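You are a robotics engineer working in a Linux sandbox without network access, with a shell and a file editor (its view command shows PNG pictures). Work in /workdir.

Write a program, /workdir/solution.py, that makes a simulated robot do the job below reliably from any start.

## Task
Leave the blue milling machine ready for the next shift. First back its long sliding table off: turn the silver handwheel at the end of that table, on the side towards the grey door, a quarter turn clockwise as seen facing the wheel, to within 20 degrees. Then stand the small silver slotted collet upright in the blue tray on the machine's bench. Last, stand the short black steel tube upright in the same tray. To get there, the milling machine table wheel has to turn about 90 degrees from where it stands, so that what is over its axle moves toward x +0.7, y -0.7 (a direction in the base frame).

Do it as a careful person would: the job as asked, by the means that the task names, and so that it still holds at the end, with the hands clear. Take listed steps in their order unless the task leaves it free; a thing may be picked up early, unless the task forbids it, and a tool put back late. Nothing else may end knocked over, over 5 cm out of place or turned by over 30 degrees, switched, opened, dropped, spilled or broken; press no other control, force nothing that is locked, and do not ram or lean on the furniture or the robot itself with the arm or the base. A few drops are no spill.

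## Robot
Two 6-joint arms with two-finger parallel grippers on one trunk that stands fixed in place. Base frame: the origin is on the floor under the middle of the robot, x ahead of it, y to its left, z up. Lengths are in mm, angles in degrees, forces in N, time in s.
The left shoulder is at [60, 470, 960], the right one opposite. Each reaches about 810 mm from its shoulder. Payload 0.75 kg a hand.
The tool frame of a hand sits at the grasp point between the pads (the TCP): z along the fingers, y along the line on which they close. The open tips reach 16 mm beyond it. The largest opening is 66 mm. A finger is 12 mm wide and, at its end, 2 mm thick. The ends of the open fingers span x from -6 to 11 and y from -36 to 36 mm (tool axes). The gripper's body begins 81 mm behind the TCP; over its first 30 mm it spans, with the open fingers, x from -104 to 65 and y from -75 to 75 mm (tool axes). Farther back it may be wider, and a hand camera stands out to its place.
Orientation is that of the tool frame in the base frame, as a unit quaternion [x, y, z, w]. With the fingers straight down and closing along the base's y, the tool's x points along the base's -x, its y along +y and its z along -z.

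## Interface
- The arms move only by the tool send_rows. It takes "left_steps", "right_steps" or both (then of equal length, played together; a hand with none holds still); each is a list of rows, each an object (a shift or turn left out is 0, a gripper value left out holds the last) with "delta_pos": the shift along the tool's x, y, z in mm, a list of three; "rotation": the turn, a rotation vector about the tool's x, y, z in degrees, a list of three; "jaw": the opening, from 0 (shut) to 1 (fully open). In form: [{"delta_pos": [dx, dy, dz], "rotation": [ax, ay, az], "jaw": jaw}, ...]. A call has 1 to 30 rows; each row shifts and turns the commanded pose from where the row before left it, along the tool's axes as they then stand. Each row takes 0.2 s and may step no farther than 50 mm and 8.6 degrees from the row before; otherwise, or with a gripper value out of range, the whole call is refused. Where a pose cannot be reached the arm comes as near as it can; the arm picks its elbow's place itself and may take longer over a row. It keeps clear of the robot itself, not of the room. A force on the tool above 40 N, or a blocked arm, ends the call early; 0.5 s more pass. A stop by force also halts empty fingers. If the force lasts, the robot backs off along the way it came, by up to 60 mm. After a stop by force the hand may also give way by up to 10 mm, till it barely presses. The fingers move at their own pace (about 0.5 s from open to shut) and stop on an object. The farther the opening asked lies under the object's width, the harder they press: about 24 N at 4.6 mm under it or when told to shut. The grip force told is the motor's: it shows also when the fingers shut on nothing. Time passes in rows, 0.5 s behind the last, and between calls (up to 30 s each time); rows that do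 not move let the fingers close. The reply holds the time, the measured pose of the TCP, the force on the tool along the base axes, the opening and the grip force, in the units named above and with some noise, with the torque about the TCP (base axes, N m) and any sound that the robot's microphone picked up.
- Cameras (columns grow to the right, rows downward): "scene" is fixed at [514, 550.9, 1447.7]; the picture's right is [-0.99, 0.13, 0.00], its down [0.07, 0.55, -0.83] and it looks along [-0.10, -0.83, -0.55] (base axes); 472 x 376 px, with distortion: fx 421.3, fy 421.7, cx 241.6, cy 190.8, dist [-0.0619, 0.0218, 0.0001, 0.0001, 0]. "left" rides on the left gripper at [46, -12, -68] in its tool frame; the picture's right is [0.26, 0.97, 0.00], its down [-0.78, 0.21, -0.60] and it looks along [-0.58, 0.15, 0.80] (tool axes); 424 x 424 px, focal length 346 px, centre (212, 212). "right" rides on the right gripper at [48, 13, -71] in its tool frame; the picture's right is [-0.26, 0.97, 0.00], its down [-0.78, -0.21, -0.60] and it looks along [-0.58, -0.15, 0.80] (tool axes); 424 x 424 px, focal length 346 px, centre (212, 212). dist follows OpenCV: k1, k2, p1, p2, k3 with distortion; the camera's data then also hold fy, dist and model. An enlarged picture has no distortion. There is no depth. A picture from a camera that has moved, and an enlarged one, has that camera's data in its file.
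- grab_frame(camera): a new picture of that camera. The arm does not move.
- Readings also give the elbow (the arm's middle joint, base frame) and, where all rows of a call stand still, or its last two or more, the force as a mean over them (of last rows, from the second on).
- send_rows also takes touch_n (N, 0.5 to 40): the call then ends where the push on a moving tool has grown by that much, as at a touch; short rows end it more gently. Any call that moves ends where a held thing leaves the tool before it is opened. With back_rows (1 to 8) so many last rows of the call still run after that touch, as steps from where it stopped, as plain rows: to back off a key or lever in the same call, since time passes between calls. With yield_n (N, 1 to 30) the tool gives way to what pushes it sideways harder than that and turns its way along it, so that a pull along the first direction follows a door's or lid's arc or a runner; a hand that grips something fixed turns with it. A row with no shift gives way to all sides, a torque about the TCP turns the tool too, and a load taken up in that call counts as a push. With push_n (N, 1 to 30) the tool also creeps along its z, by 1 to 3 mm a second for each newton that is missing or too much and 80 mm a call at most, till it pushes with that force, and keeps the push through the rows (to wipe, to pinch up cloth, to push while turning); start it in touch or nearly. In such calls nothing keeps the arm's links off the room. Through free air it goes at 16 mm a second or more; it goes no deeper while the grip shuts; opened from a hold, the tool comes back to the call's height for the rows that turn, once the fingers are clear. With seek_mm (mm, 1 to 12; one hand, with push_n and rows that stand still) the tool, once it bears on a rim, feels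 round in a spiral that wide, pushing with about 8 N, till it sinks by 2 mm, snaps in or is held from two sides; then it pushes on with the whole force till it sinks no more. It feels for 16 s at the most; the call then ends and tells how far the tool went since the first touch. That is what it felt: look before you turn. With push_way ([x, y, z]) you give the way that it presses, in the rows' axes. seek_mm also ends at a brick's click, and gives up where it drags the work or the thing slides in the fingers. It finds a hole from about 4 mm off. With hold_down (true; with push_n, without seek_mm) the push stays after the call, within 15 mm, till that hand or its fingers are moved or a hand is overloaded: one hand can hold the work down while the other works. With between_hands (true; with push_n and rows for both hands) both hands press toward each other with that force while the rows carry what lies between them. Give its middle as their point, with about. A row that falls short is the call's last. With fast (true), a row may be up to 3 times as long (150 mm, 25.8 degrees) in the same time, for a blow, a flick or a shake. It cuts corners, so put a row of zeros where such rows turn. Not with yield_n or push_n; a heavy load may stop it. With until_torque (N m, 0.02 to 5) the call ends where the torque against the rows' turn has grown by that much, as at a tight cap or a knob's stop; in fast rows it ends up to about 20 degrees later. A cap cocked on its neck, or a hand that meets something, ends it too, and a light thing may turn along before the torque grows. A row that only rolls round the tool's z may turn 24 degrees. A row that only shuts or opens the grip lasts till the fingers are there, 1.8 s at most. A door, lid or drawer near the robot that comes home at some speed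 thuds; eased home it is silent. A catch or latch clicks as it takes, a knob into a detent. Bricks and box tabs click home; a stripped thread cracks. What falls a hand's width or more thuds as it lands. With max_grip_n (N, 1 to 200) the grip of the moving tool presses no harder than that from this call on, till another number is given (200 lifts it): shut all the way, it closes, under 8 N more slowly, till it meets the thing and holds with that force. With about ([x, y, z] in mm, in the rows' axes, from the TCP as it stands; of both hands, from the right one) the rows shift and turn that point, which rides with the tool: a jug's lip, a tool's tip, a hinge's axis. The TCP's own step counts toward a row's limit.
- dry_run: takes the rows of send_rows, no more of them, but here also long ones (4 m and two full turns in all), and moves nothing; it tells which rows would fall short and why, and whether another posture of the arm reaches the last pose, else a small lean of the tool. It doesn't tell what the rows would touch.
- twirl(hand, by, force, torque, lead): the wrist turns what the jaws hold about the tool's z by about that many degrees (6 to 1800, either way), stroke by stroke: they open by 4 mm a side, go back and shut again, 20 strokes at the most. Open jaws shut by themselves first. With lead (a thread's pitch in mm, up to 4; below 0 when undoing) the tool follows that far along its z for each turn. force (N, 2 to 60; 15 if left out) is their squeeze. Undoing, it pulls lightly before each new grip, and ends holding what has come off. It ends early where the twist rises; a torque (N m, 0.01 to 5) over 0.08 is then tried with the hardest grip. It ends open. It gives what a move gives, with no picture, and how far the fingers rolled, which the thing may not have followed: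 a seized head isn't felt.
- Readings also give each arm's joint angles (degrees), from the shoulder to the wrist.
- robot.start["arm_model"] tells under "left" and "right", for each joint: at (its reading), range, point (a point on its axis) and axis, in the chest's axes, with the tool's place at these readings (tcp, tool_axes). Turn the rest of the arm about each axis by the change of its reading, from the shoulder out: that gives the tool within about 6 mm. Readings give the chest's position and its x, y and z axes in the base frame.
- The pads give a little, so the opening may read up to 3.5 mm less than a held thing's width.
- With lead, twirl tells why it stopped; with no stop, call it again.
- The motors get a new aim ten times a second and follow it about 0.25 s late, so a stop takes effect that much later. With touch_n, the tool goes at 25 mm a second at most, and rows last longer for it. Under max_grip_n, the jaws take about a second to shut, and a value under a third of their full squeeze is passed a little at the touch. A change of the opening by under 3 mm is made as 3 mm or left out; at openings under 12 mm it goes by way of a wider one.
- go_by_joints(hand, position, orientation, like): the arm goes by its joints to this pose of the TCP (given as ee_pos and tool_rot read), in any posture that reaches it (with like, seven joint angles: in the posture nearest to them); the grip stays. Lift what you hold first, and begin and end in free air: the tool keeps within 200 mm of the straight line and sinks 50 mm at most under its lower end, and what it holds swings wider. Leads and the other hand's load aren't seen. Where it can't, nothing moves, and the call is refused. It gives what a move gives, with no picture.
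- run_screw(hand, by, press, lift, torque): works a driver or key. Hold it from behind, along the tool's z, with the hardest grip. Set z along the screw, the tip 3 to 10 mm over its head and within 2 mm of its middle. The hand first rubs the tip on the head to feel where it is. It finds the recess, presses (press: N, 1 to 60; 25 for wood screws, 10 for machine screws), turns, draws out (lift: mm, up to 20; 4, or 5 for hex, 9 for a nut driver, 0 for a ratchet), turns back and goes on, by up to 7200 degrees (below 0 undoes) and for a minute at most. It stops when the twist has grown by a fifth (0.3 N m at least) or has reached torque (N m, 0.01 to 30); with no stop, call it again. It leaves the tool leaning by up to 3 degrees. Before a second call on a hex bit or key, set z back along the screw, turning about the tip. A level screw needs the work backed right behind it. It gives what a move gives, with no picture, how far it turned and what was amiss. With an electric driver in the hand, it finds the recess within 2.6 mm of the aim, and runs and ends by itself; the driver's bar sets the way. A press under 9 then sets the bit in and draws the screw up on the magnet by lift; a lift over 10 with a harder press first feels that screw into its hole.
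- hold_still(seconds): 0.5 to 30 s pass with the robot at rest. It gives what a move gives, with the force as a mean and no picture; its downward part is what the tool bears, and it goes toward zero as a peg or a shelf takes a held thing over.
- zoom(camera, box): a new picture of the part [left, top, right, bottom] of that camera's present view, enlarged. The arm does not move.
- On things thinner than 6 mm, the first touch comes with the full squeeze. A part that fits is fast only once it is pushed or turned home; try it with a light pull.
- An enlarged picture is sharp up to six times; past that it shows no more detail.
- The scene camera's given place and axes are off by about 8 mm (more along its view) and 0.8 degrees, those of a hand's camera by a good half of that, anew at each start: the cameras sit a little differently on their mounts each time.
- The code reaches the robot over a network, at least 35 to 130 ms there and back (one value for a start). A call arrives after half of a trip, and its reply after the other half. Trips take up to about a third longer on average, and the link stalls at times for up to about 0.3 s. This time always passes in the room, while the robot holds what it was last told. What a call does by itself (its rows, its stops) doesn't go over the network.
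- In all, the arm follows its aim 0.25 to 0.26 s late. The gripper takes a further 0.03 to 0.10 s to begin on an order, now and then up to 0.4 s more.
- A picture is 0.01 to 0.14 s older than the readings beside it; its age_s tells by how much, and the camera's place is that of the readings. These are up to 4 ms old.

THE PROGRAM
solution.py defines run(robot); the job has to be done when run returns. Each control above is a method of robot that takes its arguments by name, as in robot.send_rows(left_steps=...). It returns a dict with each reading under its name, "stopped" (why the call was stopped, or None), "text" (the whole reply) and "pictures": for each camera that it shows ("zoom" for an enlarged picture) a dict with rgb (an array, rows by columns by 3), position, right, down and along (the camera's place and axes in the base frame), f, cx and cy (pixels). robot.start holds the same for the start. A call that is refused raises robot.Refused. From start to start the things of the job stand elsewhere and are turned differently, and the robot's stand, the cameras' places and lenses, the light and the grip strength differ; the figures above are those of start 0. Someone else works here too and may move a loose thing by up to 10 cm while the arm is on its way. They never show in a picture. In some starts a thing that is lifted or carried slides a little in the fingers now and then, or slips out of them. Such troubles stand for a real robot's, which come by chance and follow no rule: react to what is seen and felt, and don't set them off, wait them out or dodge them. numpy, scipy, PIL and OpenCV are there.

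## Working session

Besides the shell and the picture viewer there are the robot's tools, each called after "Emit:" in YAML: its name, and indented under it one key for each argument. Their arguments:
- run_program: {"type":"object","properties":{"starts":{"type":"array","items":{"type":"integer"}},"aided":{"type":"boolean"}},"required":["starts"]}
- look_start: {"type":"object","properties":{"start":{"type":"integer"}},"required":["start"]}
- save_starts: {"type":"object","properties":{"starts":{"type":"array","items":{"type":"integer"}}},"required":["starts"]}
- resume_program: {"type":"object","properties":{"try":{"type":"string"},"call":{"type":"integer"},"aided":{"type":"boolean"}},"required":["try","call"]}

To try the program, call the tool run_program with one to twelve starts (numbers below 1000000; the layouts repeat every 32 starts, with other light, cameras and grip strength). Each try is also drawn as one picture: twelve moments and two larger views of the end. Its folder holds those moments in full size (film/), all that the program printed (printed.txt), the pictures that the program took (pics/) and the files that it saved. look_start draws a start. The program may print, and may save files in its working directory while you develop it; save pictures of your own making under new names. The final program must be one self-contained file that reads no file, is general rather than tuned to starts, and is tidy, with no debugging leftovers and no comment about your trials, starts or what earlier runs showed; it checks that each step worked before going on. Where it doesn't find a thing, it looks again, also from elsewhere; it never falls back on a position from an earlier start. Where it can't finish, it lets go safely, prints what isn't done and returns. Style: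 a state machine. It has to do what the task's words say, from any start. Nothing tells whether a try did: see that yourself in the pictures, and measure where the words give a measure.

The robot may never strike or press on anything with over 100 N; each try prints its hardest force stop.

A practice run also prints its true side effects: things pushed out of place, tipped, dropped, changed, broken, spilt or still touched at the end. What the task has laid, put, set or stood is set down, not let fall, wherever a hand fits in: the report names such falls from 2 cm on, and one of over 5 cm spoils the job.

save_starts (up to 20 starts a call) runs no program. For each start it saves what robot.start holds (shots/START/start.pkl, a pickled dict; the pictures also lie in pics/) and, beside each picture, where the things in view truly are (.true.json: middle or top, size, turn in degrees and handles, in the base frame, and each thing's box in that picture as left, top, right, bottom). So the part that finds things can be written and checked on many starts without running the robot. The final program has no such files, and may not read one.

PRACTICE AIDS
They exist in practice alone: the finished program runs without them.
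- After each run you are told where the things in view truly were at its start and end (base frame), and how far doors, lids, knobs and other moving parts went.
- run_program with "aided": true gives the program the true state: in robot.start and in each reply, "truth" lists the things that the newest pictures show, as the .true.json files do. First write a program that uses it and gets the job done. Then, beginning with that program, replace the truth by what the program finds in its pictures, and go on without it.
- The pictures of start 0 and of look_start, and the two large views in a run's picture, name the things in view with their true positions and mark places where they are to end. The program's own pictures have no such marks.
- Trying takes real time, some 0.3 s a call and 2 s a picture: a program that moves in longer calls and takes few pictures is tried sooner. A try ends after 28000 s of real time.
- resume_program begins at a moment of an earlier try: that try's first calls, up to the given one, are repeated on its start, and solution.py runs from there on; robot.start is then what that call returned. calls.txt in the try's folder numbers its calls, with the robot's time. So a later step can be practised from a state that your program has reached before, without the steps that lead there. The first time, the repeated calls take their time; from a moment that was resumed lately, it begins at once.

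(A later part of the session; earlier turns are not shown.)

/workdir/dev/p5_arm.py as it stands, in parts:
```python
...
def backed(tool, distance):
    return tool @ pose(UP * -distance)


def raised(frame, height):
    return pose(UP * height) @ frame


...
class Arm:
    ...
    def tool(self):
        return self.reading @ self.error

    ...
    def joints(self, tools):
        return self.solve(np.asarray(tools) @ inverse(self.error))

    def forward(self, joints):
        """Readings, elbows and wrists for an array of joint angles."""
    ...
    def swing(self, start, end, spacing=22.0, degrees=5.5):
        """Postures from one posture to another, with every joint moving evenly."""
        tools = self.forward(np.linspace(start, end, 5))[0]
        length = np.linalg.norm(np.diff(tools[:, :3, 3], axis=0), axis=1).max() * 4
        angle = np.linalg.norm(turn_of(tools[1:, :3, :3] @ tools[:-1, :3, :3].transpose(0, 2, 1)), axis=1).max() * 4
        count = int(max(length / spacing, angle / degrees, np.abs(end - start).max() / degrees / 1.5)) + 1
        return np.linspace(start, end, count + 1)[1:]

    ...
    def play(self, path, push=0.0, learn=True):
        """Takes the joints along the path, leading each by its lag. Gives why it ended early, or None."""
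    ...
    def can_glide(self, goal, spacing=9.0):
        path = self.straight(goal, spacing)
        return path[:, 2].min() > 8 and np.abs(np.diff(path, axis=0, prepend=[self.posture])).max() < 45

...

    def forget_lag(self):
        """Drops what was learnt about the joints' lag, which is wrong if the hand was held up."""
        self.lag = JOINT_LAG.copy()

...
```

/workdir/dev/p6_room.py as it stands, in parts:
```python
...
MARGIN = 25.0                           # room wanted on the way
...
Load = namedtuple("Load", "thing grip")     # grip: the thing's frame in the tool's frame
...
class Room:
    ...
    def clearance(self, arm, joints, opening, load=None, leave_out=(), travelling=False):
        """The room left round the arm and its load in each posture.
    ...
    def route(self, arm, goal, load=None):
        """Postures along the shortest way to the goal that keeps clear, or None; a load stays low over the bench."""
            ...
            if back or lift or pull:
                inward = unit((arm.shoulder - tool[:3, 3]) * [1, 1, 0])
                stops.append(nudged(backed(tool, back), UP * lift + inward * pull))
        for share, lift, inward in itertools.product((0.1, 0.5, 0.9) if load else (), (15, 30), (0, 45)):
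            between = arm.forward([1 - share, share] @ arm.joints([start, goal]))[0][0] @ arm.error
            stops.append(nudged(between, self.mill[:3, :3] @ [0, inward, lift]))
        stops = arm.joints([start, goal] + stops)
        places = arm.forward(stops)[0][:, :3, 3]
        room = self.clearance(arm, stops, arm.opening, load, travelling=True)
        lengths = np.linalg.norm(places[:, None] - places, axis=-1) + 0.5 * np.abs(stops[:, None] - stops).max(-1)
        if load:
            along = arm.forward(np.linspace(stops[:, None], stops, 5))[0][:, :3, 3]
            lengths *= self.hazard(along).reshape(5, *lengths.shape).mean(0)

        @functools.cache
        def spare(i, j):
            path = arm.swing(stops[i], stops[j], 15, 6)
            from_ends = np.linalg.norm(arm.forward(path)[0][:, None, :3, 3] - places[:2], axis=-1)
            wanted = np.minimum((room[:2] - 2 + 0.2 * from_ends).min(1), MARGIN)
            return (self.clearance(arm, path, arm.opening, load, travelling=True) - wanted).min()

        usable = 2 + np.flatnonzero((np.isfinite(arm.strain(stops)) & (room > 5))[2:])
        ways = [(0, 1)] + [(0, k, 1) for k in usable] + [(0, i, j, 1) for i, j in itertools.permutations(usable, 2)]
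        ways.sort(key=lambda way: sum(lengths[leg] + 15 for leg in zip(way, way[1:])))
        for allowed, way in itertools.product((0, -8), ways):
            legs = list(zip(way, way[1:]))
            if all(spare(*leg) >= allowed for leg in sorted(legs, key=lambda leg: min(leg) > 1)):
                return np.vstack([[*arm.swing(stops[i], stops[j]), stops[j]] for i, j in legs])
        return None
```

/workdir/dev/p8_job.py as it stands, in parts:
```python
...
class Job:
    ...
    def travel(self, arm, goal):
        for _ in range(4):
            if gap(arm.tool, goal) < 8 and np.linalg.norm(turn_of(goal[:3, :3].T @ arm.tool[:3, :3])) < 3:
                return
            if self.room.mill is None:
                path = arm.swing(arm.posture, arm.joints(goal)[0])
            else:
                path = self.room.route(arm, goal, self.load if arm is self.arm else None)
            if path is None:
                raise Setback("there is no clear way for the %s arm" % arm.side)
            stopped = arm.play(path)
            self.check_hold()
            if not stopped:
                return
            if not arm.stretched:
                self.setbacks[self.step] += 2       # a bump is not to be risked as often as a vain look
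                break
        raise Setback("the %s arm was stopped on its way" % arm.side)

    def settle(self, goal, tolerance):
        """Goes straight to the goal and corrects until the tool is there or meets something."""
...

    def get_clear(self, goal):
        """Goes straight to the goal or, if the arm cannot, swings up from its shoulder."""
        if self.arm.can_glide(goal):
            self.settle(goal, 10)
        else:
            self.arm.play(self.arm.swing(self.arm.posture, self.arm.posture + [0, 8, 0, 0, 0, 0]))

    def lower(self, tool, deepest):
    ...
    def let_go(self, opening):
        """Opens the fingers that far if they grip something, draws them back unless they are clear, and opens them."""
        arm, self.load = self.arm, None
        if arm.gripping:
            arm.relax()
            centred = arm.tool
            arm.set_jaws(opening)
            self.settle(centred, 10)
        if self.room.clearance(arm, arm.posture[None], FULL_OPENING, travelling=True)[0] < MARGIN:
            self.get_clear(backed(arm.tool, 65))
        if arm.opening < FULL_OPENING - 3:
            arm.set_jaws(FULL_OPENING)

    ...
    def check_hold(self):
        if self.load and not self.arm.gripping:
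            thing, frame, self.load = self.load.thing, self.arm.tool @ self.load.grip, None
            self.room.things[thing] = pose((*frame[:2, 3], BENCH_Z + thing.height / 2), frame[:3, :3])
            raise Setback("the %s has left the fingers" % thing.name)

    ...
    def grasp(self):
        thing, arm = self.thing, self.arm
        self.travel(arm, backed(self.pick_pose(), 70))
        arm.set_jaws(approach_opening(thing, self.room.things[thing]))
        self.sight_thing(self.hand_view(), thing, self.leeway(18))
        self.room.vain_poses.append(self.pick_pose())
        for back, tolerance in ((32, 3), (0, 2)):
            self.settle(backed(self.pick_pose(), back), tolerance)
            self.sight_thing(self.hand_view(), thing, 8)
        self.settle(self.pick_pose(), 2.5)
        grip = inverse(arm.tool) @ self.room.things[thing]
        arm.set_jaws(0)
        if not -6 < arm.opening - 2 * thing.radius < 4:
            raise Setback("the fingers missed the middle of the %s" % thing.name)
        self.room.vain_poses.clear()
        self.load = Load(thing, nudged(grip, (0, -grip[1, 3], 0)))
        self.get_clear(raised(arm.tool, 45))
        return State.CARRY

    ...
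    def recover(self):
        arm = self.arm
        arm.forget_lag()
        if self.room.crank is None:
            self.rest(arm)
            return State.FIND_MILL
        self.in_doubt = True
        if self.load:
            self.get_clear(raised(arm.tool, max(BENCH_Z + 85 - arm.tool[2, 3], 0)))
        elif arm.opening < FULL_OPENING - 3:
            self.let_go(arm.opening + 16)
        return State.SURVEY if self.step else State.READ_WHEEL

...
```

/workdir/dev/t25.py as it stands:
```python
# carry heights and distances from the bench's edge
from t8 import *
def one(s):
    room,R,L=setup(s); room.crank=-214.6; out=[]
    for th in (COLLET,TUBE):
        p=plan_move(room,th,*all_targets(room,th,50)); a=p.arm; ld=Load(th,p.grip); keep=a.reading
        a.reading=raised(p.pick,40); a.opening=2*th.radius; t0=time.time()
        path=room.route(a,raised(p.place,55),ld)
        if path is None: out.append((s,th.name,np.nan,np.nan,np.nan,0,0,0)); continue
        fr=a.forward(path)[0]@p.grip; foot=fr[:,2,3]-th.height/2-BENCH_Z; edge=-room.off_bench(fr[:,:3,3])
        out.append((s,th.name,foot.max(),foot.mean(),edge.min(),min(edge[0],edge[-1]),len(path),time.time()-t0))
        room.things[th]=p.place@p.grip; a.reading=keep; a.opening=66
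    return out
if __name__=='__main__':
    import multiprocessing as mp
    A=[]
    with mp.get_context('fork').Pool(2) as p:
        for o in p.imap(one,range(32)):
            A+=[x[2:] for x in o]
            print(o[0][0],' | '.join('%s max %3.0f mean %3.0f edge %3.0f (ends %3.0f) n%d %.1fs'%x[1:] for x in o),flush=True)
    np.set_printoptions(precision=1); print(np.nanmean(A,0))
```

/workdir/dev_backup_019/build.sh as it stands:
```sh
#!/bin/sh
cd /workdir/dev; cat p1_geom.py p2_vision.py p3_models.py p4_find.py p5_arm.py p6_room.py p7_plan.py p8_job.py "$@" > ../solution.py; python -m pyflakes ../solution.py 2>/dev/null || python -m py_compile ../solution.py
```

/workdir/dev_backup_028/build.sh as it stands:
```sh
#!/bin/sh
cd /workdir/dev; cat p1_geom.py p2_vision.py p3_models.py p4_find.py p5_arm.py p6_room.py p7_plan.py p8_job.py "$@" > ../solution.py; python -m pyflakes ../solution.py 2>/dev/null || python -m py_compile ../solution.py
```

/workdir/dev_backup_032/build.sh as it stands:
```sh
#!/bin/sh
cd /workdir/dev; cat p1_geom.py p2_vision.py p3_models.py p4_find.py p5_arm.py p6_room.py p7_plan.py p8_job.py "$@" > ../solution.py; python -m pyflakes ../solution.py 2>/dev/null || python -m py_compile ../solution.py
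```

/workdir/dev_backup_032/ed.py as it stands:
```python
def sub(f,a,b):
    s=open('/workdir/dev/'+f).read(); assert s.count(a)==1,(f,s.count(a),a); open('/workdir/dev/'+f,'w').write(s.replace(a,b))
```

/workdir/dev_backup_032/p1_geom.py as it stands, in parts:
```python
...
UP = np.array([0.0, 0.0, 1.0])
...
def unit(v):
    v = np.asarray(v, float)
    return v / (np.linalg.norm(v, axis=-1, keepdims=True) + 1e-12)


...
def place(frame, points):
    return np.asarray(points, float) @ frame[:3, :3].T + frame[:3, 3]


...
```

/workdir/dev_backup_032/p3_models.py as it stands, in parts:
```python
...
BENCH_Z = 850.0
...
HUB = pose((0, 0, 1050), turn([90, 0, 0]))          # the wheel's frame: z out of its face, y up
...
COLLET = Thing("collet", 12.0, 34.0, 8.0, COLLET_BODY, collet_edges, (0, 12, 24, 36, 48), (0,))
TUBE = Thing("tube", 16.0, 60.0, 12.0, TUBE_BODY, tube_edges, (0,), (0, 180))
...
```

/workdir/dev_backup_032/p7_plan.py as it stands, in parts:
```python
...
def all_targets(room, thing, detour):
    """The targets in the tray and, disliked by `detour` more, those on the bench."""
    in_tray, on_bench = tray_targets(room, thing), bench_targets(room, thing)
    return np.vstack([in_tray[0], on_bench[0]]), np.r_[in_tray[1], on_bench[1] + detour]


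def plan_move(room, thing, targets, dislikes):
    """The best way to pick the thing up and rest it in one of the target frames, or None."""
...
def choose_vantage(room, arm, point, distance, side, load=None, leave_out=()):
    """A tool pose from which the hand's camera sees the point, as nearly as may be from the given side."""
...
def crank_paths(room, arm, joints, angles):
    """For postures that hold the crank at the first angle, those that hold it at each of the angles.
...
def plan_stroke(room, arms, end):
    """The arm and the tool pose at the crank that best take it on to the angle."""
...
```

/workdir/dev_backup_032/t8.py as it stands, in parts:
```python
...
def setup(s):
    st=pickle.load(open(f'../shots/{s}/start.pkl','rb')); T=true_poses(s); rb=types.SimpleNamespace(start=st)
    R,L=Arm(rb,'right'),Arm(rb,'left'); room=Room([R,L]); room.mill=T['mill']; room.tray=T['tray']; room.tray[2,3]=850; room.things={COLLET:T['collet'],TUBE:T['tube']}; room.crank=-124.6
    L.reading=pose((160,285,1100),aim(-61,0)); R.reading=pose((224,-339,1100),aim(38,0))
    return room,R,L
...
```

```bash
cd /workdir/dev; python - <<'EOF'
from ed import sub
sub('p6_room.py','''        room = self.clearance(arm, stops, arm.opening, load, travelling=True)
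        lengths''','''        lengths''')
sub('p6_room.py','''        @functools.cache
        def spare(i, j):''','''        def clearances(joints):
            return np.array([self.clearance(arm, joints, arm.opening, load, travelling=wary) for wary in (False, True)])

        room = clearances(stops)

        @functools.cache
        def spare(i, j):''')
sub('p6_room.py','''            wanted = np.minimum((room[:2] - 2 + 0.2 * from_ends).min(1), MARGIN)
            return (self.clearance(arm, path, arm.opening, load, travelling=True) - wanted).min()
''','''            wanted = np.minimum((room[:, None, :2] - 2 + 0.2 * from_ends).min(-1), MARGIN)
            return (clearances(path) - wanted).min()
''')
sub('p6_room.py','(room > 5))[2:])','(room.min(0) > 5))[2:])')
sub('p5_arm.py','''    def forget_lag(self):''','''    def heave(self, height):
        """Raises the hand by a swing from the shoulder, with the elbow kept as it is."""
        reach = np.linalg.norm((self.tool[:3, 3] - self.shoulder)[:2])
        self.play(self.swing(self.posture, self.posture + [0, np.degrees(height / reach), 0, 0, 0, 0]))

    def forget_lag(self):''')
sub('p8_job.py','''                self.setbacks[self.step] += 2       # a bump is not to be risked as often as a vain look
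                break
''','''                self.setbacks[self.step] += 2       # a bump is not to be risked as often as a vain look
                break
            arm.heave(12)                           # the hand sinks at each stop
''')
sub('p8_job.py','''    def get_clear(self, goal):
        """Goes straight to the goal or, if the arm cannot, swings up from its shoulder."""
        if self.arm.can_glide(goal):
            self.settle(goal, 10)
        else:
            self.arm.play(self.arm.swing(self.arm.posture, self.arm.posture + [0, 8, 0, 0, 0, 0]))
''','''    def lift(self, height):
        """Raises the hand straight up or, where that would leave the elbow nearly straight, from the shoulder."""
        arm, goal = self.arm, raised(self.arm.tool, height)
        if arm.can_glide(goal) and arm.joints(goal)[0, 2] > 30:
            self.settle(goal, 10)
        else:
            arm.heave(height)
            self.check_hold()
''')
sub('p8_job.py','''            self.get_clear(backed(arm.tool, 65))
''','''            if arm.can_glide(backed(arm.tool, 65)):
                self.settle(backed(arm.tool, 65), 10)
            else:
                self.lift(90)
''')
sub('p8_job.py','self.get_clear(raised(arm.tool, 45))','self.lift(45)')
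sub('p8_job.py','self.get_clear(raised(arm.tool, max(BENCH_Z + 85 - arm.tool[2, 3], 0)))','self.lift(max(BENCH_Z + 85 - arm.tool[2, 3], 0))')
EOF
grep -n get_clear p*.py; python t25.py | tail -34
cat > t26.py <<'EOF'
# are all the usual routes still found?
from t8 import *
def one(s):
    room,R,L=setup(s); room.crank=-124.6; out='%d'%s; a=R
    def go(a,goal,name,ld=None):
        nonlocal out
        t0=time.time(); path=room.route(a,goal,ld)
        if path is None: out+=' %s:NONE'%name
        else: out+=' %s:%d/%.0f'%(name,len(path),room.clearance(a,path,a.opening,ld).min())+('(%.0fs)'%(time.time()-t0) if time.time()-t0>1 else '')
        a.reading=goal
    rest={x:x.reading for x in (R,L)}
    hub, front = place(room.mill, HUB[:3, 3] - [0, 30, 0]), room.mill[:3, :3] @ [-0.4, -1, 0.4]
    for k in range(2):
        a,hold=plan_stroke(room,[R,L],room.crank-45)
        go(a,choose_vantage(room,a,hub,230,front).tool,'v'); go(a,backed(hold,60),'h')
        q=crank_paths(room,a,a.joints(hold),np.linspace(room.crank,room.crank-45,4))[-1]; a.reading=backed(a.forward(q)[0][0],65); room.crank-=45
    go(a,choose_vantage(room,a,hub,230,front).tool,'v'); go(a,rest[a],'r')
    for th in (COLLET,TUBE):
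        p=plan_move(room,th,*all_targets(room,th,50)); a=p.arm; mid=room.things[th][:3,3]
        go(a,choose_vantage(room,a,mid,200,unit(place(p.pick,a.mount[:3,3])-mid)+UP,None,[th]).tool,'| v'); go(a,backed(p.pick,70),'p')
        a.reading=raised(p.pick,15); a.opening=2*th.radius; go(a,raised(p.place,55),'c',Load(th,p.grip))
        room.things[th]=p.place@p.grip; a.opening=66; a.reading=backed(p.place,65)
        go(a,choose_vantage(room,a,room.things[th][:3,3],230,UP,None,[th]).tool,'v'); go(a,rest[a],'r')
    return out
if __name__=='__main__':
    import multiprocessing as mp
    with mp.get_context('fork').Pool(2) as p:
        for o in p.imap(one,range(32)): print(o,flush=True)
EOF
python t26.py
```

```text
0 collet max  73 mean  63 edge  60 (ends  60) n16 0.1s | tube max  79 mean  66 edge  31 (ends  31) n14 0.1s
1 collet max  71 mean  68 edge  61 (ends  61) n17 0.1s | tube max  80 mean  67 edge  69 (ends  69) n10 0.1s
2 collet max 155 mean 106 edge  70 (ends  70) n24 0.3s | tube max 110 mean  71 edge  77 (ends  95) n22 0.2s
3 collet max  76 mean  65 edge  49 (ends  49) n16 0.1s | tube max 105 mean  85 edge  47 (ends  48) n23 0.2s
4 collet max  77 mean  66 edge  39 (ends  39) n17 0.1s | tube max 109 mean  78 edge  64 (ends 101) n19 0.1s
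5 collet max  79 mean  66 edge  56 (ends  56) n15 0.1s | tube max 111 mean  94 edge  19 (ends  20) n24 0.3s
6 collet max  94 mean  74 edge  37 (ends  37) n21 0.3s | tube max  81 mean  66 edge  41 (ends  41) n13 0.1s
7 collet max  96 mean  84 edge  18 (ends  18) n17 0.3s | tube max  86 mean  67 edge  72 (ends  72) n24 0.2s
8 collet max  90 mean  78 edge  29 (ends  29) n22 0.2s | tube max  84 mean  66 edge  96 (ends  96) n17 0.1s
9 collet max  87 mean  66 edge  56 (ends  56) n16 0.1s | tube max 110 mean  79 edge  21 (ends  73) n20 0.2s
10 collet max  73 mean  62 edge  62 (ends  62) n14 0.1s | tube max 111 mean  80 edge  31 (ends  31) n22 0.2s
11 collet max  73 mean  64 edge  46 (ends  46) n15 0.1s | tube max 111 mean  77 edge  82 (ends  95) n18 0.1s
12 collet max  74 mean  65 edge  47 (ends  47) n16 0.1s | tube max  75 mean  71 edge  32 (ends  32) n17 0.1s
13 collet max  87 mean  66 edge  41 (ends  41) n15 0.1s | tube max  80 mean  69 edge  80 (ends  80) n16 0.1s
14 collet max  80 mean  66 edge  77 (ends  77) n14 0.1s | tube max 105 mean  72 edge  59 (ends  59) n18 0.1s
15 collet max  80 mean  66 edge  56 (ends  56) n12 0.1s | tube max  90 mean  76 edge  40 (ends  40) n23 0.2s
16 collet max  90 mean  78 edge  31 (ends  32) n23 0.3s | tube max  84 mean  67 edge 104 (ends 104) n16 0.1s
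17 collet max  75 mean  64 edge  55 (ends  55) n14 0.1s | tube max 109 mean  86 edge   4 (ends  22) n27 0.2s
18 collet max  74 mean  64 edge  34 (ends  34) n19 0.1s | tube max 102 mean  82 edge -23 (ends  -0) n31 0.3s
19 collet max  73 mean  62 edge  55 (ends  55) n16 0.1s | tube max 102 mean  71 edge  45 (ends  45) n21 0.2s
20 collet max  90 mean  74 edge  29 (ends  65) n25 0.2s | tube max 109 mean  69 edge  92 (ends 126) n22 0.2s
21 collet max  81 mean  67 edge  68 (ends  68) n9 0.1s | tube max  80 mean  68 edge  46 (ends  46) n17 0.1s
22 collet max 110 mean  83 edge  32 (ends  32) n27 0.2s | tube max  90 mean  74 edge  83 (ends  89) n18 0.1s
23 collet max  74 mean  64 edge  37 (ends  37) n17 0.1s | tube max 109 mean  78 edge  83 (ends  96) n16 0.1s
24 collet max  92 mean  80 edge  23 (ends  24) n19 0.1s | tube max 109 mean  78 edge  81 (ends  92) n16 0.1s
25 collet max  90 mean  79 edge  31 (ends  32) n21 0.2s | tube max  92 mean  81 edge  49 (ends  49) n21 0.2s
26 collet max  80 mean  67 edge  57 (ends  57) n10 0.1s | tube max 111 mean  75 edge  80 (ends  93) n19 0.2s
27 collet max 111 mean  86 edge  35 (ends  42) n19 0.2s | tube max  86 mean  72 edge  91 (ends  91) n12 0.1s
28 collet max  72 mean  63 edge  30 (ends  30) n19 0.1s | tube max 102 mean  74 edge  48 (ends  48) n23 0.2s
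29 collet max 110 mean  80 edge  15 (ends  66) n23 0.2s | tube max 111 mean  79 edge  88 (ends 118) n14 0.1s
30 collet max  98 mean  73 edge  47 (ends  47) n21 0.2s | tube max 144 mean  86 edge  34 (ends  40) n38 0.4s
31 collet max  87 mean  66 edge  68 (ends  68) n13 0.1s | tube max  76 mean  68 edge  51 (ends  51) n16 0.1s
[92.5 72.9 51.  56.8 18.6  0.1]
0 v:24/80 h:11/41 v:11/40 h:11/35 v:11/35 r:24/75 | v:23/30 p:4/30 c:16/28 v:11/34 r:18/80 | v:19/69 p:6/44 c:16/29 v:6/46 r:18/80
1 v:25/80 h:18/46 v:17/42 h:17/37 v:17/45 r:25/66 | v:16/80 p:5/54 c:19/25 v:10/47 r:16/80 | v:17/69 p:4/44 c:12/27 v:6/47 r:16/80
2 v:26/80 h:18/46 v:17/42 h:17/37 v:17/45 r:26/66 | v:15/80 p:8/50 c:33/28 v:6/35 r:22/80 | v:17/69 p:40/46 c:23/23 v:40/33 r:22/61
3 v:26/80 h:18/46 v:17/42 h:17/37 v:17/45 r:26/66 | v:13/80 p:7/53 c:16/33 v:9/42 r:18/80 | v:17/69 p:8/37 c:23/26 v:6/46 r:20/80
4 v:27/80 h:15/36 v:15/32 h:15/30 v:16/33 r:27/55 | v:11/80 p:5/53 c:19/26 v:6/49 r:17/78 | v:16/69 p:7/43 c:19/14 v:9/40 r:18/79
5 v:25/80 h:9/46 v:9/52 h:9/44 v:9/42 r:25/57 | v:13/80 p:6/53 c:18/25 v:6/40 r:18/69 | v:20/70 p:3/44 c:25/17 v:13/39 r:17/77
6 v:21/80 h:9/46 v:9/53 h:9/46 v:9/46 r:21/67 | v:20/32 p:8/27 c:23/22 v:13/45 r:17/80 | v:19/69 p:5/44 c:15/29 v:20/39 r:15/80
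7 v:21/80 h:9/46 v:9/53 h:9/46 v:9/46 r:21/67 | v:19/67 p:3/43 c:19/31 v:11/47 r:16/80 | v:17/69 p:4/44 c:32/25 v:9/43 r:15/80
8 v:26/80 h:18/46 v:17/42 h:17/37 v:17/45 r:26/67 | v:18/71 p:4/53 c:21/27 v:5/49 r:19/80 | v:14/69 p:8/40 c:19/27 v:6/42 r:20/80
9 v:25/80 h:18/46 v:17/42 h:17/37 v:17/45 r:25/66 | v:14/80 p:7/53 c:17/30 v:8/43 r:18/80 | v:17/69 p:6/41 c:21/19 v:5/51 r:19/80
10 v:21/80 h:9/46 v:9/53 h:9/46 v:9/46 r:21/67 | v:16/80 p:3/53 c:13/26 v:6/51 r:17/80 | v:20/70 p:6/44 c:22/30 v:6/47 r:18/80
11 v:26/80 h:15/41 v:14/38 h:15/33 v:16/38 r:26/62 | v:13/80 p:8/50 c:16/25 v:6/45 r:19/80 | v:14/69 p:8/41 c:18/25 v:6/44 r:18/80
12 v:27/80 h:15/36 v:15/32 h:15/29 v:16/33 r:27/55 | v:10/80 p:4/54 c:16/27 v:6/55 r:16/80 | v:15/69 p:5/44 c:21/27 v:9/42 r:16/80
13 v:21/80 h:9/46 v:9/53 h:9/46 v:9/46 r:21/67 | v:16/80 p:4/54 c:18/26 v:7/52 r:16/80 | v:18/69 p:5/44 c:18/27 v:7/45 r:17/80
14 v:24/80 h:11/41 v:11/40 h:11/35 v:11/35 r:24/74 | v:19/80 p:5/53 c:18/25 v:7/37 r:19/80 | v:21/72 p:3/44 c:20/28 v:7/43 r:20/80
15 v:21/80 h:9/46 v:9/53 h:9/46 v:9/46 r:21/67 | v:16/80 p:5/54 c:14/31 v:5/57 r:15/80 | v:21/70 p:5/43 c:26/27 v:13/35 r:16/80
16 v:25/80 h:18/46 v:17/43 h:17/37 v:17/45 r:25/67 | v:17/80 p:8/52 c:26/27 v:5/41 r:20/80 | v:15/69 p:8/39 c:17/28 v:6/42 r:20/80
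17 v:27/80 h:16/43 v:15/43 h:16/36 v:17/43 r:27/61 | v:11/80 p:5/53 c:15/28 v:6/49 r:17/80 | v:20/69 p:7/43 c:28/19 v:9/39 r:18/80
18 v:25/80 h:18/46 v:17/42 h:17/37 v:17/45 r:25/67 | v:17/80 p:6/53 c:19/32 v:5/49 r:19/80 | v:23/71 p:8/41 c:33/27 v:5/38 r:20/80
19 v:24/80 h:11/41 v:11/40 h:11/35 v:11/35 r:24/75 | v:19/61 p:3/35 c:15/29 v:5/44 r:19/80 | v:17/71 p:7/41 c:20/31 v:5/48 r:21/80
20 v:25/80 h:10/46 v:10/48 h:9/41 v:10/38 r:25/40 | v:14/80 p:6/53 c:25/33 v:13/27 r:15/52 | v:13/69 p:10/38 c:23/23 v:19/21 r:17/33
21 v:25/80 h:9/46 v:9/52 h:9/44 v:9/42 r:25/57 | v:17/57 p:4/47 c:13/21 v:9/50 r:15/80 | v:17/70 p:5/44 c:18/32 v:16/41 r:16/80
22 v:24/80 h:11/41 v:11/40 h:11/35 v:11/35 r:24/76 | v:24/78 p:4/53 c:25/28 v:5/32 r:21/80 | v:24/75 p:9/49 c:21/8 v:14/35 r:22/52
23 v:26/80 h:18/46 v:17/42 h:17/37 v:17/45 r:26/66 | v:13/80 p:9/51 c:18/27 v:5/45 r:19/80 | v:17/69 p:7/42 c:20/20 v:7/42 r:18/80
24 v:26/80 h:18/46 v:17/42 h:17/37 v:17/45 r:26/66 | v:15/80 p:8/51 c:23/32 v:11/38 r:19/80 | v:16/69 p:7/42 c:17/23 v:6/44 r:19/80
25 v:26/80 h:15/41 v:14/38 h:15/33 v:16/38 r:26/62 | v:16/80 p:6/53 c:22/27 v:5/51 r:17/80 | v:16/69 p:6/44 c:21/25 v:5/50 r:18/80
26 v:27/80 h:15/36 v:15/32 h:15/29 v:16/33 r:27/55 | v:13/80 p:5/52 c:13/28 v:6/51 r:16/80 | v:14/69 p:8/41 c:18/32 v:6/44 r:18/80
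27 v:24/80 h:11/41 v:11/40 h:11/35 v:11/35 r:24/75 | v:21/80 p:3/53 c:21/30 v:8/42 r:19/80 | v:20/70 p:7/44 c:14/27 v:6/47 r:20/80
28 v:24/80 h:11/41 v:11/39 h:11/35 v:11/35 r:24/75 | v:19/80 p:5/53 c:19/31 v:9/42 r:19/80 | v:23/73 p:4/44 c:23/25 v:8/40 r:21/67
29 v:21/80 h:9/46 v:9/53 h:9/46 v:9/46 r:21/66 | v:18/80 p:5/53 c:23/25 v:5/42 r:19/68 | v:18/69 p:6/44 c:15/13 v:6/46 r:17/80
30 v:26/80 h:18/46 v:17/42 h:17/37 v:17/45 r:26/66 | v:15/80 p:14/58 c:21/11 v:13/30 r:21/78 | v:22/71 p:9/41 c:39/13 v:13/41 r:22/64
31 v:27/80 h:15/36 v:15/32 h:15/30 v:16/33 r:27/55 | v:16/72 p:4/54 c:15/29 v:7/52 r:15/80 | v:10/69 p:4/44 c:17/29 v:5/52 r:16/80
```

```bash
cd /workdir/dev; ./build.sh log.py; awk 'length>120' p*.py
```

```text
(no output)
```

Emit:
run_program:
  starts: [227,228,229,230,231,232,233,234,235,236,237,256]

```text
start 227: the program ran to its end; ended at 227 s after 122 calls; force stops 0; side effects: none; picture: runs/035_start227/film.png
truly, at the start (base frame, mm): milling machine table wheel middle [807.0, -152.0, 1046.0], turned to -0.0 degrees (shut -7200.0, open 7200.0); collet middle [345.0, -156.0, 867.0], turned 43.0 degrees; out tray top [607.0, -118.0, 854.0], turned -172.0 degrees; steel spacer middle [339.0, -12.0, 880.0], turned -82.0 degrees; dispatch tray middle [607.0, -118.0, 870.0], turned -172.0 degrees
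truly, at the end (base frame, mm): milling machine table wheel middle [807.0, -152.0, 1053.0], turned to 92.4 degrees (shut -7200.0, open 7200.0); collet middle [587.0, -124.0, 871.0], turned -30.0 degrees; out tray top [607.0, -118.0, 854.0], turned -172.0 degrees; steel spacer middle [640.0, -111.0, 884.0], turned -160.0 degrees
truly, parts that move: milling machine table wheel turns from -7200 (shut) to 7200 (open) degrees: -0 at the start, -0 to 92.5 on the way, 92.4 at the end; milling machine cross wheel turns from -2400 (shut) to 4800 (open) degrees: -0 at the start, -0 to -0 on the way, -0 at the end; milling machine table slides from -60 (shut) to 60 (open) mm: -0 at the start, -0 to 0.8 on the way, 0.8 at the end; milling machine vice jaw slides from -1 (shut) to 46 (open) mm: -0 at the start, -0 to -0 on the way, -0 at the end; mill drawer unit chucks drawer slides from 0 (shut) to 257 (open) mm: 0 at the start, 0 to 0 on the way, 0 at the end; mill drawer unit parallels drawer slides from 0 (shut) to 257 (open) mm: 0 at the start, 0 to 0 on the way, 0 at the end; milling machine saddle slides from -20 (shut) to 40 (open) mm: -0 at the start, -0 to -0 on the way, -0 at the end
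GRASP: the collet is not where it was
Done: the wheel is turned by 92 degrees, and the collet and the tube stand in the tray.
end: setbacks 1 cpu 46 {'tube': array([ 637., -110.,  884.]), 'collet': array([ 581., -122.,  872.])}

start 228: the program ran to its end; ended at 202 s after 112 calls; force stops 0; side effects: none; picture: runs/035_start228/film.png
truly, at the start (base frame, mm): milling machine table wheel middle [757.0, -202.0, 1046.0], turned to -0.0 degrees (shut -7200.0, open 7200.0); collet middle [263.0, -216.0, 867.0], turned -167.0 degrees; out tray top [555.0, -130.0, 854.0], turned -144.0 degrees; steel spacer middle [325.0, -64.0, 880.0], turned -149.0 degrees; chip brush middle [307.0, 500.0, 854.0], turned -86.0 degrees; aluminium block middle [420.0, 530.0, 870.0], turned -80.0 degrees; aluminium block middle [480.0, 440.0, 870.0], turned -10.0 degrees; swarf curl middle [467.0, 521.0, 854.0], turned -7.0 degrees; steel block middle [530.0, 560.0, 870.0], turned -85.0 degrees; dispatch tray middle [555.0, -130.0, 870.0], turned -144.0 degrees
truly, at the end (base frame, mm): milling machine table wheel middle [757.0, -202.0, 1053.0], turned to 93.4 degrees (shut -7200.0, open 7200.0); collet middle [530.0, -148.0, 871.0], turned 150.0 degrees; out tray top [557.0, -128.0, 854.0], turned -144.0 degrees; steel spacer middle [566.0, -121.0, 884.0], turned -135.0 degrees; chip brush middle [307.0, 500.0, 854.0], turned -86.0 degrees; aluminium block middle [420.0, 530.0, 870.0], turned -80.0 degrees; aluminium block middle [480.0, 440.0, 870.0], turned -10.0 degrees; swarf curl middle [467.0, 521.0, 854.0], turned -7.0 degrees; steel block middle [530.0, 560.0, 870.0], turned -85.0 degrees; swarf curl middle [640.0, 440.0, 855.0],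 turned -15.0 degrees
truly, parts that move: milling machine table wheel turns from -7200 (shut) to 7200 (open) degrees: -0 at the start, -0.5 to 93.5 on the way, 93.4 at the end; milling machine cross wheel turns from -2400 (shut) to 4800 (open) degrees: -0 at the start, -0 to -0 on the way, -0 at the end; milling machine table slides from -60 (shut) to 60 (open) mm: -0 at the start, -0 to 0.8 on the way, 0.8 at the end; milling machine vice jaw slides from -1 (shut) to 46 (open) mm: -0 at the start, -0 to -0 on the way, -0 at the end; mill drawer unit chucks drawer slides from 0 (shut) to 257 (open) mm: 0 at the start, 0 to 0 on the way, 0 at the end; mill drawer unit parallels drawer slides from 0 (shut) to 257 (open) mm: 0 at the start, 0 to 0 on the way, 0 at the end; milling machine saddle slides from -20 (shut) to 40 (open) mm: -0 at the start, -0 to -0 on the way, -0 at the end
READ_WHEEL: the crank is not where it was
Done: the wheel is turned by 92 degrees, and the collet and the tube stand in the tray.
end: setbacks 1 cpu 43 {'tube': array([ 562., -127.,  885.]), 'collet': array([ 521., -155.,  872.])}

start 229: the program ran to its end; ended at 282 s after 166 calls; force stops 1, the hardest at 47 N; side effects: none; picture: runs/035_start229/film.png
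truly, at the start (base frame, mm): milling machine table wheel middle [676.0, -466.0, 1046.0], turned to -0.0 degrees (shut -7200.0, open 7200.0); collet middle [398.0, -182.0, 867.0], turned -16.0 degrees; out tray top [576.0, -309.0, 855.0], turned 111.0 degrees; steel spacer middle [451.0, 10.0, 880.0], turned -38.0 degrees; dispatch tray middle [576.0, -309.0, 871.0], turned 111.0 degrees
truly, at the end (base frame, mm): milling machine table wheel middle [675.0, -466.0, 1053.0], turned to 90.8 degrees (shut -7200.0, open 7200.0); collet middle [583.0, -332.0, 872.0], turned -56.0 degrees; out tray top [576.0, -304.0, 855.0], turned 110.0 degrees; steel spacer middle [546.0, -251.0, 884.0], turned -7.0 degrees; dispatch tray middle [576.0, -304.0, 871.0], turned 110.0 degrees
truly, parts that move: milling machine table wheel turns from -7200 (shut) to 7200 (open) degrees: -0 at the start, -1 to 98.5 on the way, 90.8 at the end; milling machine table slides from -60 (shut) to 60 (open) mm: -0 at the start, -0 to 0.8 on the way, 0.8 at the end; milling machine vice jaw slides from -1 (shut) to 46 (open) mm: -0 at the start, -0 to -0 on the way, -0 at the end; milling machine cross wheel turns from -2400 (shut) to 4800 (open) degrees: -0 at the start, -0 to -0 on the way, -0 at the end; mill drawer unit chucks drawer slides from 0 (shut) to 257 (open) mm: 0 at the start, 0 to 0 on the way, 0 at the end; mill drawer unit parallels drawer slides from 0 (shut) to 257 (open) mm: 0 at the start, 0 to 0 on the way, 0 at the end; milling machine saddle slides from -20 (shut) to 40 (open) mm: -0 at the start, -0 to -0 on the way, -0 at the end
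SET_DOWN: the collet has slid in the fingers
  stop: 182.9 stopped in row 7 (right hand): the held thing left the tool; the comma [52. 39. 45. -7. 60. 24.]
GRASP: the tube has left the fingers
  stop: 232.6 stopped in row 2 (right hand): the force on the tool passed its limit  [  51.   53.   96. -100.   13.  -80.]
Done: the wheel is turned by 90 degrees, and the collet and the tube stand in the tray.
end: setbacks 2 cpu 58 {'tube': array([ 561., -267.,  884.]), 'collet': array([ 568., -336.,  872.])}

start 230: the program ran to its end; ended at 185 s after 110 calls; force stops 0; side effects: none; picture: runs/035_start230/film.png
truly, at the start (base frame, mm): milling machine table wheel middle [676.0, -395.0, 1046.0], turned to -0.0 degrees (shut -7200.0, open 7200.0); collet middle [443.0, 34.0, 867.0], turned 135.0 degrees; out tray top [513.0, -240.0, 855.0], turned 130.0 degrees; steel spacer middle [448.0, -21.0, 880.0], turned 140.0 degrees; dispatch tray middle [514.0, -240.0, 871.0], turned 130.0 degrees
truly, at the end (base frame, mm): milling machine table wheel middle [675.0, -395.0, 1053.0], turned to 93.0 degrees (shut -7200.0, open 7200.0); collet middle [532.0, -262.0, 872.0], turned 84.0 degrees; out tray top [514.0, -240.0, 855.0], turned 130.0 degrees; steel spacer middle [496.0, -218.0, 885.0], turned 95.0 degrees; dispatch tray middle [515.0, -240.0, 871.0], turned 130.0 degrees
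truly, parts that move: milling machine table wheel turns from -7200 (shut) to 7200 (open) degrees: -0 at the start, -0.6 to 93 on the way, 93 at the end; milling machine table slides from -60 (shut) to 60 (open) mm: -0 at the start, -0 to 0.8 on the way, 0.8 at the end; milling machine vice jaw slides from -1 (shut) to 46 (open) mm: -0 at the start, -0 to -0 on the way, -0 at the end; mill drawer unit chucks drawer slides from 0 (shut) to 257 (open) mm: 0 at the start, 0 to 0 on the way, 0 at the end; mill drawer unit parallels drawer slides from 0 (shut) to 257 (open) mm: 0 at the start, 0 to 0 on the way, 0 at the end
Done: the wheel is turned by 94 degrees, and the collet and the tube stand in the tray.
end: setbacks 0 cpu 41 {'tube': array([ 499., -213.,  884.]), 'collet': array([ 535., -256.,  871.])}

start 231: the program ran to its end; ended at 249 s after 129 calls; force stops 2, the hardest at 40 N; side effects: none; picture: runs/035_start231/film.png
truly, at the start (base frame, mm): milling machine table wheel middle [676.0, -395.0, 1046.0], turned to -0.0 degrees (shut -7200.0, open 7200.0); collet middle [375.0, 9.0, 867.0], turned 33.0 degrees; out tray top [494.0, -179.0, 855.0], turned 144.0 degrees; steel spacer middle [434.0, -65.0, 880.0], turned 158.0 degrees; dispatch tray middle [494.0, -179.0, 871.0], turned 144.0 degrees
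truly, at the end (base frame, mm): milling machine table wheel middle [675.0, -395.0, 1053.0], turned to 96.4 degrees (shut -7200.0, open 7200.0); collet middle [476.0, -158.0, 872.0], turned 60.0 degrees; out tray top [495.0, -179.0, 855.0], turned 144.0 degrees; steel spacer middle [529.0, -197.0, 885.0], turned 70.0 degrees; dispatch tray middle [495.0, -179.0, 871.0], turned 144.0 degrees
truly, parts that move: milling machine table wheel turns from -7200 (shut) to 7200 (open) degrees: -0 at the start, -1.5 to 96.4 on the way, 96.4 at the end; milling machine cross wheel turns from -2400 (shut) to 4800 (open) degrees: -0 at the start, -0 to -0 on the way, -0 at the end; milling machine table slides from -60 (shut) to 60 (open) mm: -0 at the start, -0 to 0.8 on the way, 0.8 at the end; milling machine vice jaw slides from -1 (shut) to 46 (open) mm: -0 at the start, -0 to -0 on the way, -0 at the end; mill drawer unit chucks drawer slides from 0 (shut) to 257 (open) mm: 0 at the start, 0 to 0 on the way, 0 at the end; mill drawer unit parallels drawer slides from 0 (shut) to 257 (open) mm: 0 at the start, 0 to 0 on the way, 0 at the end
GRASP: the collet is not where it was
  stop: 213.7 stopped in row 8 (right hand): the force on the tool passed its limit  [ 39.  31.  26.  13.  88. -51.]
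  stop: 214.8 stopped in row 2 (right hand): the force on the tool passed its limit  [ 39.  33.  27.  13.  88. -52.]
Done: the wheel is turned by 97 degrees, and the collet and the tube stand in the tray.
end: setbacks 1 cpu 72 {'tube': array([ 532., -197.,  884.]), 'collet': array([ 481., -159.,  871.])}

start 232: the program ran to its end; ended at 200 s after 111 calls; force stops 0; side effects: none; picture: runs/035_start232/film.png
truly, at the start (base frame, mm): milling machine table wheel middle [807.0, -152.0, 1046.0], turned to -0.0 degrees (shut -7200.0, open 7200.0); collet middle [321.0, 11.0, 867.0], turned 51.0 degrees; out tray top [614.0, -108.0, 855.0], turned -137.0 degrees; steel spacer middle [381.0, -103.0, 880.0], turned -3.0 degrees; dispatch tray middle [614.0, -108.0, 871.0], turned -137.0 degrees
truly, at the end (base frame, mm): milling machine table wheel middle [806.0, -153.0, 1053.0], turned to 90.8 degrees (shut -7200.0, open 7200.0); collet middle [593.0, -125.0, 872.0], turned 20.0 degrees; out tray top [615.0, -107.0, 855.0], turned -137.0 degrees; steel spacer middle [636.0, -85.0, 885.0], turned -79.0 degrees
truly, parts that move: milling machine table wheel turns from -7200 (shut) to 7200 (open) degrees: -0 at the start, -0 to 90.8 on the way, 90.8 at the end; milling machine table slides from -60 (shut) to 60 (open) mm: -0 at the start, -0 to 0.8 on the way, 0.8 at the end; milling machine vice jaw slides from -1 (shut) to 46 (open) mm: -0 at the start, -0 to -0 on the way, 0 at the end; mill drawer unit chucks drawer slides from 0 (shut) to 257 (open) mm: 0 at the start, 0 to 0 on the way, 0 at the end; mill drawer unit parallels drawer slides from 0 (shut) to 257 (open) mm: 0 at the start, 0 to 0 on the way, 0 at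 the end; milling machine saddle slides from -20 (shut) to 40 (open) mm: -0 at the start, -0 to -0 on the way, -0 at the end
Done: the wheel is turned by 88 degrees, and the collet and the tube stand in the tray.
end: setbacks 0 cpu 37 {'tube': array([630., -89., 884.]), 'collet': array([ 592., -128.,  872.])}

start 233: the program ran to its end; ended at 232 s after 125 calls; force stops 0; side effects: none; picture: runs/035_start233/film.png
truly, at the start (base frame, mm): milling machine table wheel middle [807.0, -152.0, 1046.0], turned to -0.0 degrees (shut -7200.0, open 7200.0); collet middle [379.0, -128.0, 867.0], turned 77.0 degrees; out tray top [611.0, -129.0, 855.0], turned 18.0 degrees; steel spacer middle [373.0, -17.0, 880.0], turned 88.0 degrees; dispatch tray middle [611.0, -129.0, 871.0], turned 18.0 degrees
truly, at the end (base frame, mm): milling machine table wheel middle [806.0, -152.0, 1052.0], turned to 87.4 degrees (shut -7200.0, open 7200.0); collet middle [589.0, -135.0, 872.0], turned 83.0 degrees; out tray top [612.0, -129.0, 855.0], turned 18.0 degrees; steel spacer middle [637.0, -118.0, 885.0], turned 22.0 degrees
truly, parts that move: milling machine table wheel turns from -7200 (shut) to 7200 (open) degrees: -0 at the start, -0 to 87.6 on the way, 87.4 at the end; milling machine table slides from -60 (shut) to 60 (open) mm: 0.4 at the start, 0.4 to 0.7 on the way, 0.7 at the end; mill drawer unit chucks drawer slides from 0 (shut) to 257 (open) mm: 0 at the start, 0 to 0 on the way, 0 at the end; mill drawer unit parallels drawer slides from 0 (shut) to 257 (open) mm: 0 at the start, 0 to 0 on the way, 0 at the end; milling machine saddle slides from -20 (shut) to 40 (open) mm: -0 at the start, -0 to -0 on the way, -0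 at the end
  stop: 166.4 stopped in row 7 (right hand): the held thing left the tool; the comma [ 51.  58.  81.  23.  34. -42.]
GRASP: the tube has left the fingers
Done: the wheel is turned by 88 degrees, and the collet and the tube stand in the tray.
end: setbacks 1 cpu 46 {'tube': array([ 629., -117.,  884.]), 'collet': array([ 578., -132.,  872.])}

start 234: the program ran to its end; ended at 182 s after 109 calls; force stops 0; side effects: none; picture: runs/035_start234/film.png
truly, at the start (base frame, mm): milling machine table wheel middle [676.0, -395.0, 1046.0], turned to -0.0 degrees (shut -7200.0, open 7200.0); collet middle [435.0, -86.0, 867.0], turned 8.0 degrees; out tray top [584.0, -229.0, 855.0], turned 29.0 degrees; steel spacer middle [383.0, 20.0, 880.0], turned 53.0 degrees; dispatch tray middle [584.0, -229.0, 871.0], turned 29.0 degrees
truly, at the end (base frame, mm): milling machine table wheel middle [675.0, -395.0, 1053.0], turned to 96.1 degrees (shut -7200.0, open 7200.0); collet middle [566.0, -239.0, 872.0], turned -2.0 degrees; out tray top [587.0, -228.0, 855.0], turned 29.0 degrees; steel spacer middle [614.0, -211.0, 885.0], turned 59.0 degrees; dispatch tray middle [587.0, -228.0, 871.0], turned 29.0 degrees
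truly, parts that move: milling machine table wheel turns from -7200 (shut) to 7200 (open) degrees: -0 at the start, -1.5 to 96.1 on the way, 96.1 at the end; milling machine table slides from -60 (shut) to 60 (open) mm: -0 at the start, -0 to 0.8 on the way, 0.8 at the end; milling machine cross wheel turns from -2400 (shut) to 4800 (open) degrees: -0 at the start, -0 to -0 on the way, -0 at the end; mill drawer unit chucks drawer slides from 0 (shut) to 257 (open) mm: 0 at the start, 0 to 0 on the way, 0 at the end; mill drawer unit parallels drawer slides from 0 (shut) to 257 (open) mm: 0 at the start, 0 to 0 on the way, 0 at the end; milling machine saddle slides from -20 (shut) to 40 (open) mm: -0 at the start, -0 to -0 on the way, -0 at the end
Done: the wheel is turned by 95 degrees, and the collet and the tube stand in the tray.
end: setbacks 0 cpu 38 {'tube': array([ 610., -205.,  884.]), 'collet': array([ 561., -232.,  871.])}

start 235: the program ran to its end; ended at 214 s after 123 calls; force stops 0; side effects: none; picture: runs/035_start235/film.png
truly, at the start (base frame, mm): milling machine table wheel middle [757.0, -152.0, 1046.0], turned to -0.0 degrees (shut -7200.0, open 7200.0); collet middle [368.0, -156.0, 867.0], turned 33.0 degrees; out tray top [565.0, -102.0, 855.0], turned -47.0 degrees; steel spacer middle [318.0, -94.0, 880.0], turned -114.0 degrees; dispatch tray middle [565.0, -102.0, 871.0], turned -47.0 degrees
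truly, at the end (base frame, mm): milling machine table wheel middle [756.0, -152.0, 1053.0], turned to 91.9 degrees (shut -7200.0, open 7200.0); collet middle [588.0, -120.0, 872.0], turned 64.0 degrees; out tray top [566.0, -101.0, 855.0], turned -48.0 degrees; steel spacer middle [542.0, -82.0, 885.0], turned -143.0 degrees
truly, parts that move: milling machine table wheel turns from -7200 (shut) to 7200 (open) degrees: -0 at the start, -0.4 to 91.9 on the way, 91.9 at the end; mill drawer unit chucks drawer slides from 0 (shut) to 257 (open) mm: 0 at the start, 0 to 0 on the way, 0 at the end; milling machine cross wheel turns from -2400 (shut) to 4800 (open) degrees: -0 at the start, -0 to -0 on the way, -0 at the end; milling machine table slides from -60 (shut) to 60 (open) mm: -0 at the start, -0 to 0.8 on the way, 0.8 at the end; mill drawer unit parallels drawer slides from 0 (shut) to 257 (open) mm: 0 at the start, 0 to 0 on the way, 0 at the end; milling machine saddle slides from -20 (shut) to 40 (open) mm: -0 at the start, -0 to -0 on the way, -0 at the end
READ_WHEEL: the crank is not where it was
GRASP: the collet is not where it was
Done: the wheel is turned by 91 degrees, and the collet and the tube stand in the tray.
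end: setbacks 2 cpu 49 {'tube': array([537., -85., 884.]), 'collet': array([ 579., -121.,  871.])}

start 236: the program ran to its end; ended at 194 s after 115 calls; force stops 0; side effects: none; picture: runs/035_start236/film.png
truly, at the start (base frame, mm): milling machine table wheel middle [757.0, -202.0, 1046.0], turned to -0.0 degrees (shut -7200.0, open 7200.0); collet middle [315.0, -191.0, 867.0], turned -13.0 degrees; out tray top [512.0, -175.0, 855.0], turned -61.0 degrees; steel spacer middle [262.0, -67.0, 880.0], turned 34.0 degrees; aluminium block middle [420.0, 530.0, 870.0], turned -80.0 degrees; aluminium block middle [480.0, 440.0, 870.0], turned -10.0 degrees; swarf curl middle [467.0, 520.0, 854.0], turned -7.0 degrees; chip brush middle [307.0, 500.0, 854.0], turned -86.0 degrees; steel block middle [530.0, 560.0, 870.0], turned -85.0 degrees; swarf curl middle [640.0, 440.0, 855.0], turned -15.0 degrees; swarf curl middle [736.0, 488.0, 855.0], turned -20.0 degrees; dispatch tray middle [512.0, -175.0, 871.0], turned -61.0 degrees; swarf curl middle [756.0, 370.0, 854.0], turned -60.0 degrees; swarf curl middle [763.0, 572.0, 854.0], turned 89.0 degrees; pump pliers half middle [813.0, 528.0, 883.0], turned to -3.0 degrees (shut -12.0, open 25.0)
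truly, at the end (base frame, mm): milling machine table wheel middle [757.0, -203.0, 1053.0], turned to 95.6 degrees (shut -7200.0, open 7200.0); collet middle [529.0, -191.0, 872.0], turned -68.0 degrees; out tray top [513.0, -174.0, 855.0], turned -61.0 degrees; steel spacer middle [495.0, -153.0, 885.0], turned 9.0 degrees; chip brush middle [307.0, 500.0, 854.0], turned -86.0 degrees; aluminium block middle [420.0, 530.0, 870.0], turned -80.0 degrees; aluminium block middle [480.0, 440.0, 870.0], turned -10.0 degrees; steel block middle [530.0, 560.0, 870.0], turned -85.0 degrees; dispatch tray middle [513.0, -174.0, 871.0], turned -61.0 degrees; swarf curl middle [640.0, 440.0, 855.0], turned -15.0 degrees
truly, parts that move: milling machine table wheel turns from -7200 (shut) to 7200 (open) degrees: -0 at the start, -1 to 95.6 on the way, 95.6 at the end; pump pliers half turns from -12 (shut) to 25 (open) degrees: -3 at the start, -3 to -3 on the way, -3 at the end; milling machine table slides from -60 (shut) to 60 (open) mm: -0 at the start, -0 to 0.8 on the way, 0.8 at the end; milling machine vice jaw slides from -1 (shut) to 46 (open) mm: -0 at the start, -0 to -0 on the way, -0 at the end; mill drawer unit chucks drawer slides from 0 (shut) to 257 (open) mm: 0 at the start, 0 to 0 on the way, 0 at the end; mill drawer unit parallels drawer slides from 0 (shut) to 257 (open) mm: 0 at the start, 0 to 0 on the way, 0 at the end
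Done: the wheel is turned by 96 degrees, and the collet and the tube stand in the tray.
end: setbacks 0 cpu 38 {'tube': array([ 492., -145.,  884.]), 'collet': array([ 530., -189.,  871.])}

start 237: the program ran to its end; ended at 193 s after 116 calls; force stops 0; side effects: none; picture: runs/035_start237/film.png
truly, at the start (base frame, mm): milling machine table wheel middle [676.0, -395.0, 1046.0], turned to -0.0 degrees (shut -7200.0, open 7200.0); collet middle [332.0, -65.0, 867.0], turned -125.0 degrees; out tray top [542.0, -230.0, 855.0], turned 166.0 degrees; steel spacer middle [465.0, -41.0, 880.0], turned -177.0 degrees; dispatch tray middle [542.0, -230.0, 871.0], turned 166.0 degrees
truly, at the end (base frame, mm): milling machine table wheel middle [675.0, -395.0, 1053.0], turned to 93.8 degrees (shut -7200.0, open 7200.0); collet middle [530.0, -224.0, 872.0], turned -83.0 degrees; out tray top [542.0, -230.0, 855.0], turned 166.0 degrees; steel spacer middle [584.0, -236.0, 885.0], turned 159.0 degrees; dispatch tray middle [542.0, -230.0, 871.0], turned 166.0 degrees
truly, parts that move: milling machine table wheel turns from -7200 (shut) to 7200 (open) degrees: -0 at the start, -1.5 to 93.8 on the way, 93.8 at the end; milling machine table slides from -60 (shut) to 60 (open) mm: -0 at the start, -0 to 0.8 on the way, 0.8 at the end; mill drawer unit chucks drawer slides from 0 (shut) to 257 (open) mm: 0 at the start, 0 to 0 on the way, 0 at the end; mill drawer unit parallels drawer slides from 0 (shut) to 257 (open) mm: 0 at the start, 0 to 0 on the way, 0 at the end; milling machine saddle slides from -20 (shut) to 40 (open) mm: -0 at the start, -0 to -0 on the way, -0 at the end
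Done: the wheel is turned by 96 degrees, and the collet and the tube stand in the tray.
end: setbacks 0 cpu 38 {'tube': array([ 588., -235.,  884.]), 'collet': array([ 525., -219.,  871.])}

start 256: the program ran to its end; ended at 225 s after 115 calls; force stops 0; side effects: none; picture: runs/035_start256/film.png
truly, at the start (base frame, mm): milling machine table wheel middle [747.0, -325.0, 1046.0], turned to -0.0 degrees (shut -7200.0, open 7200.0); collet middle [502.0, 85.0, 867.0], turned 105.0 degrees; out tray top [573.0, -155.0, 855.0], turned 132.0 degrees; steel spacer middle [468.0, -37.0, 880.0], turned 111.0 degrees; dispatch tray middle [573.0, -155.0, 871.0], turned 132.0 degrees
truly, at the end (base frame, mm): milling machine table wheel middle [745.0, -325.0, 1053.0], turned to 96.2 degrees (shut -7200.0, open 7200.0); collet middle [574.0, -119.0, 872.0], turned 109.0 degrees; out tray top [574.0, -155.0, 855.0], turned 132.0 degrees; steel spacer middle [588.0, -177.0, 885.0], turned 100.0 degrees
truly, parts that move: milling machine table wheel turns from -7200 (shut) to 7200 (open) degrees: -0 at the start, -0.1 to 96.2 on the way, 96.2 at the end; milling machine table slides from -60 (shut) to 60 (open) mm: -0 at the start, -0 to 0.8 on the way, 0.8 at the end; milling machine vice jaw slides from -1 (shut) to 46 (open) mm: -0 at the start, -0 to -0 on the way, -0 at the end; mill drawer unit chucks drawer slides from 0 (shut) to 257 (open) mm: 0 at the start, 0 to 0 on the way, 0 at the end; mill drawer unit parallels drawer slides from 0 (shut) to 257 (open) mm: 0 at the start, 0 to 0 on the way, 0 at the end
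Done: the wheel is turned by 95 degrees, and the collet and the tube stand in the tray.
end: setbacks 0 cpu 42 {'tube': array([ 580., -192.,  884.]), 'collet': array([ 567., -133.,  871.])}
```

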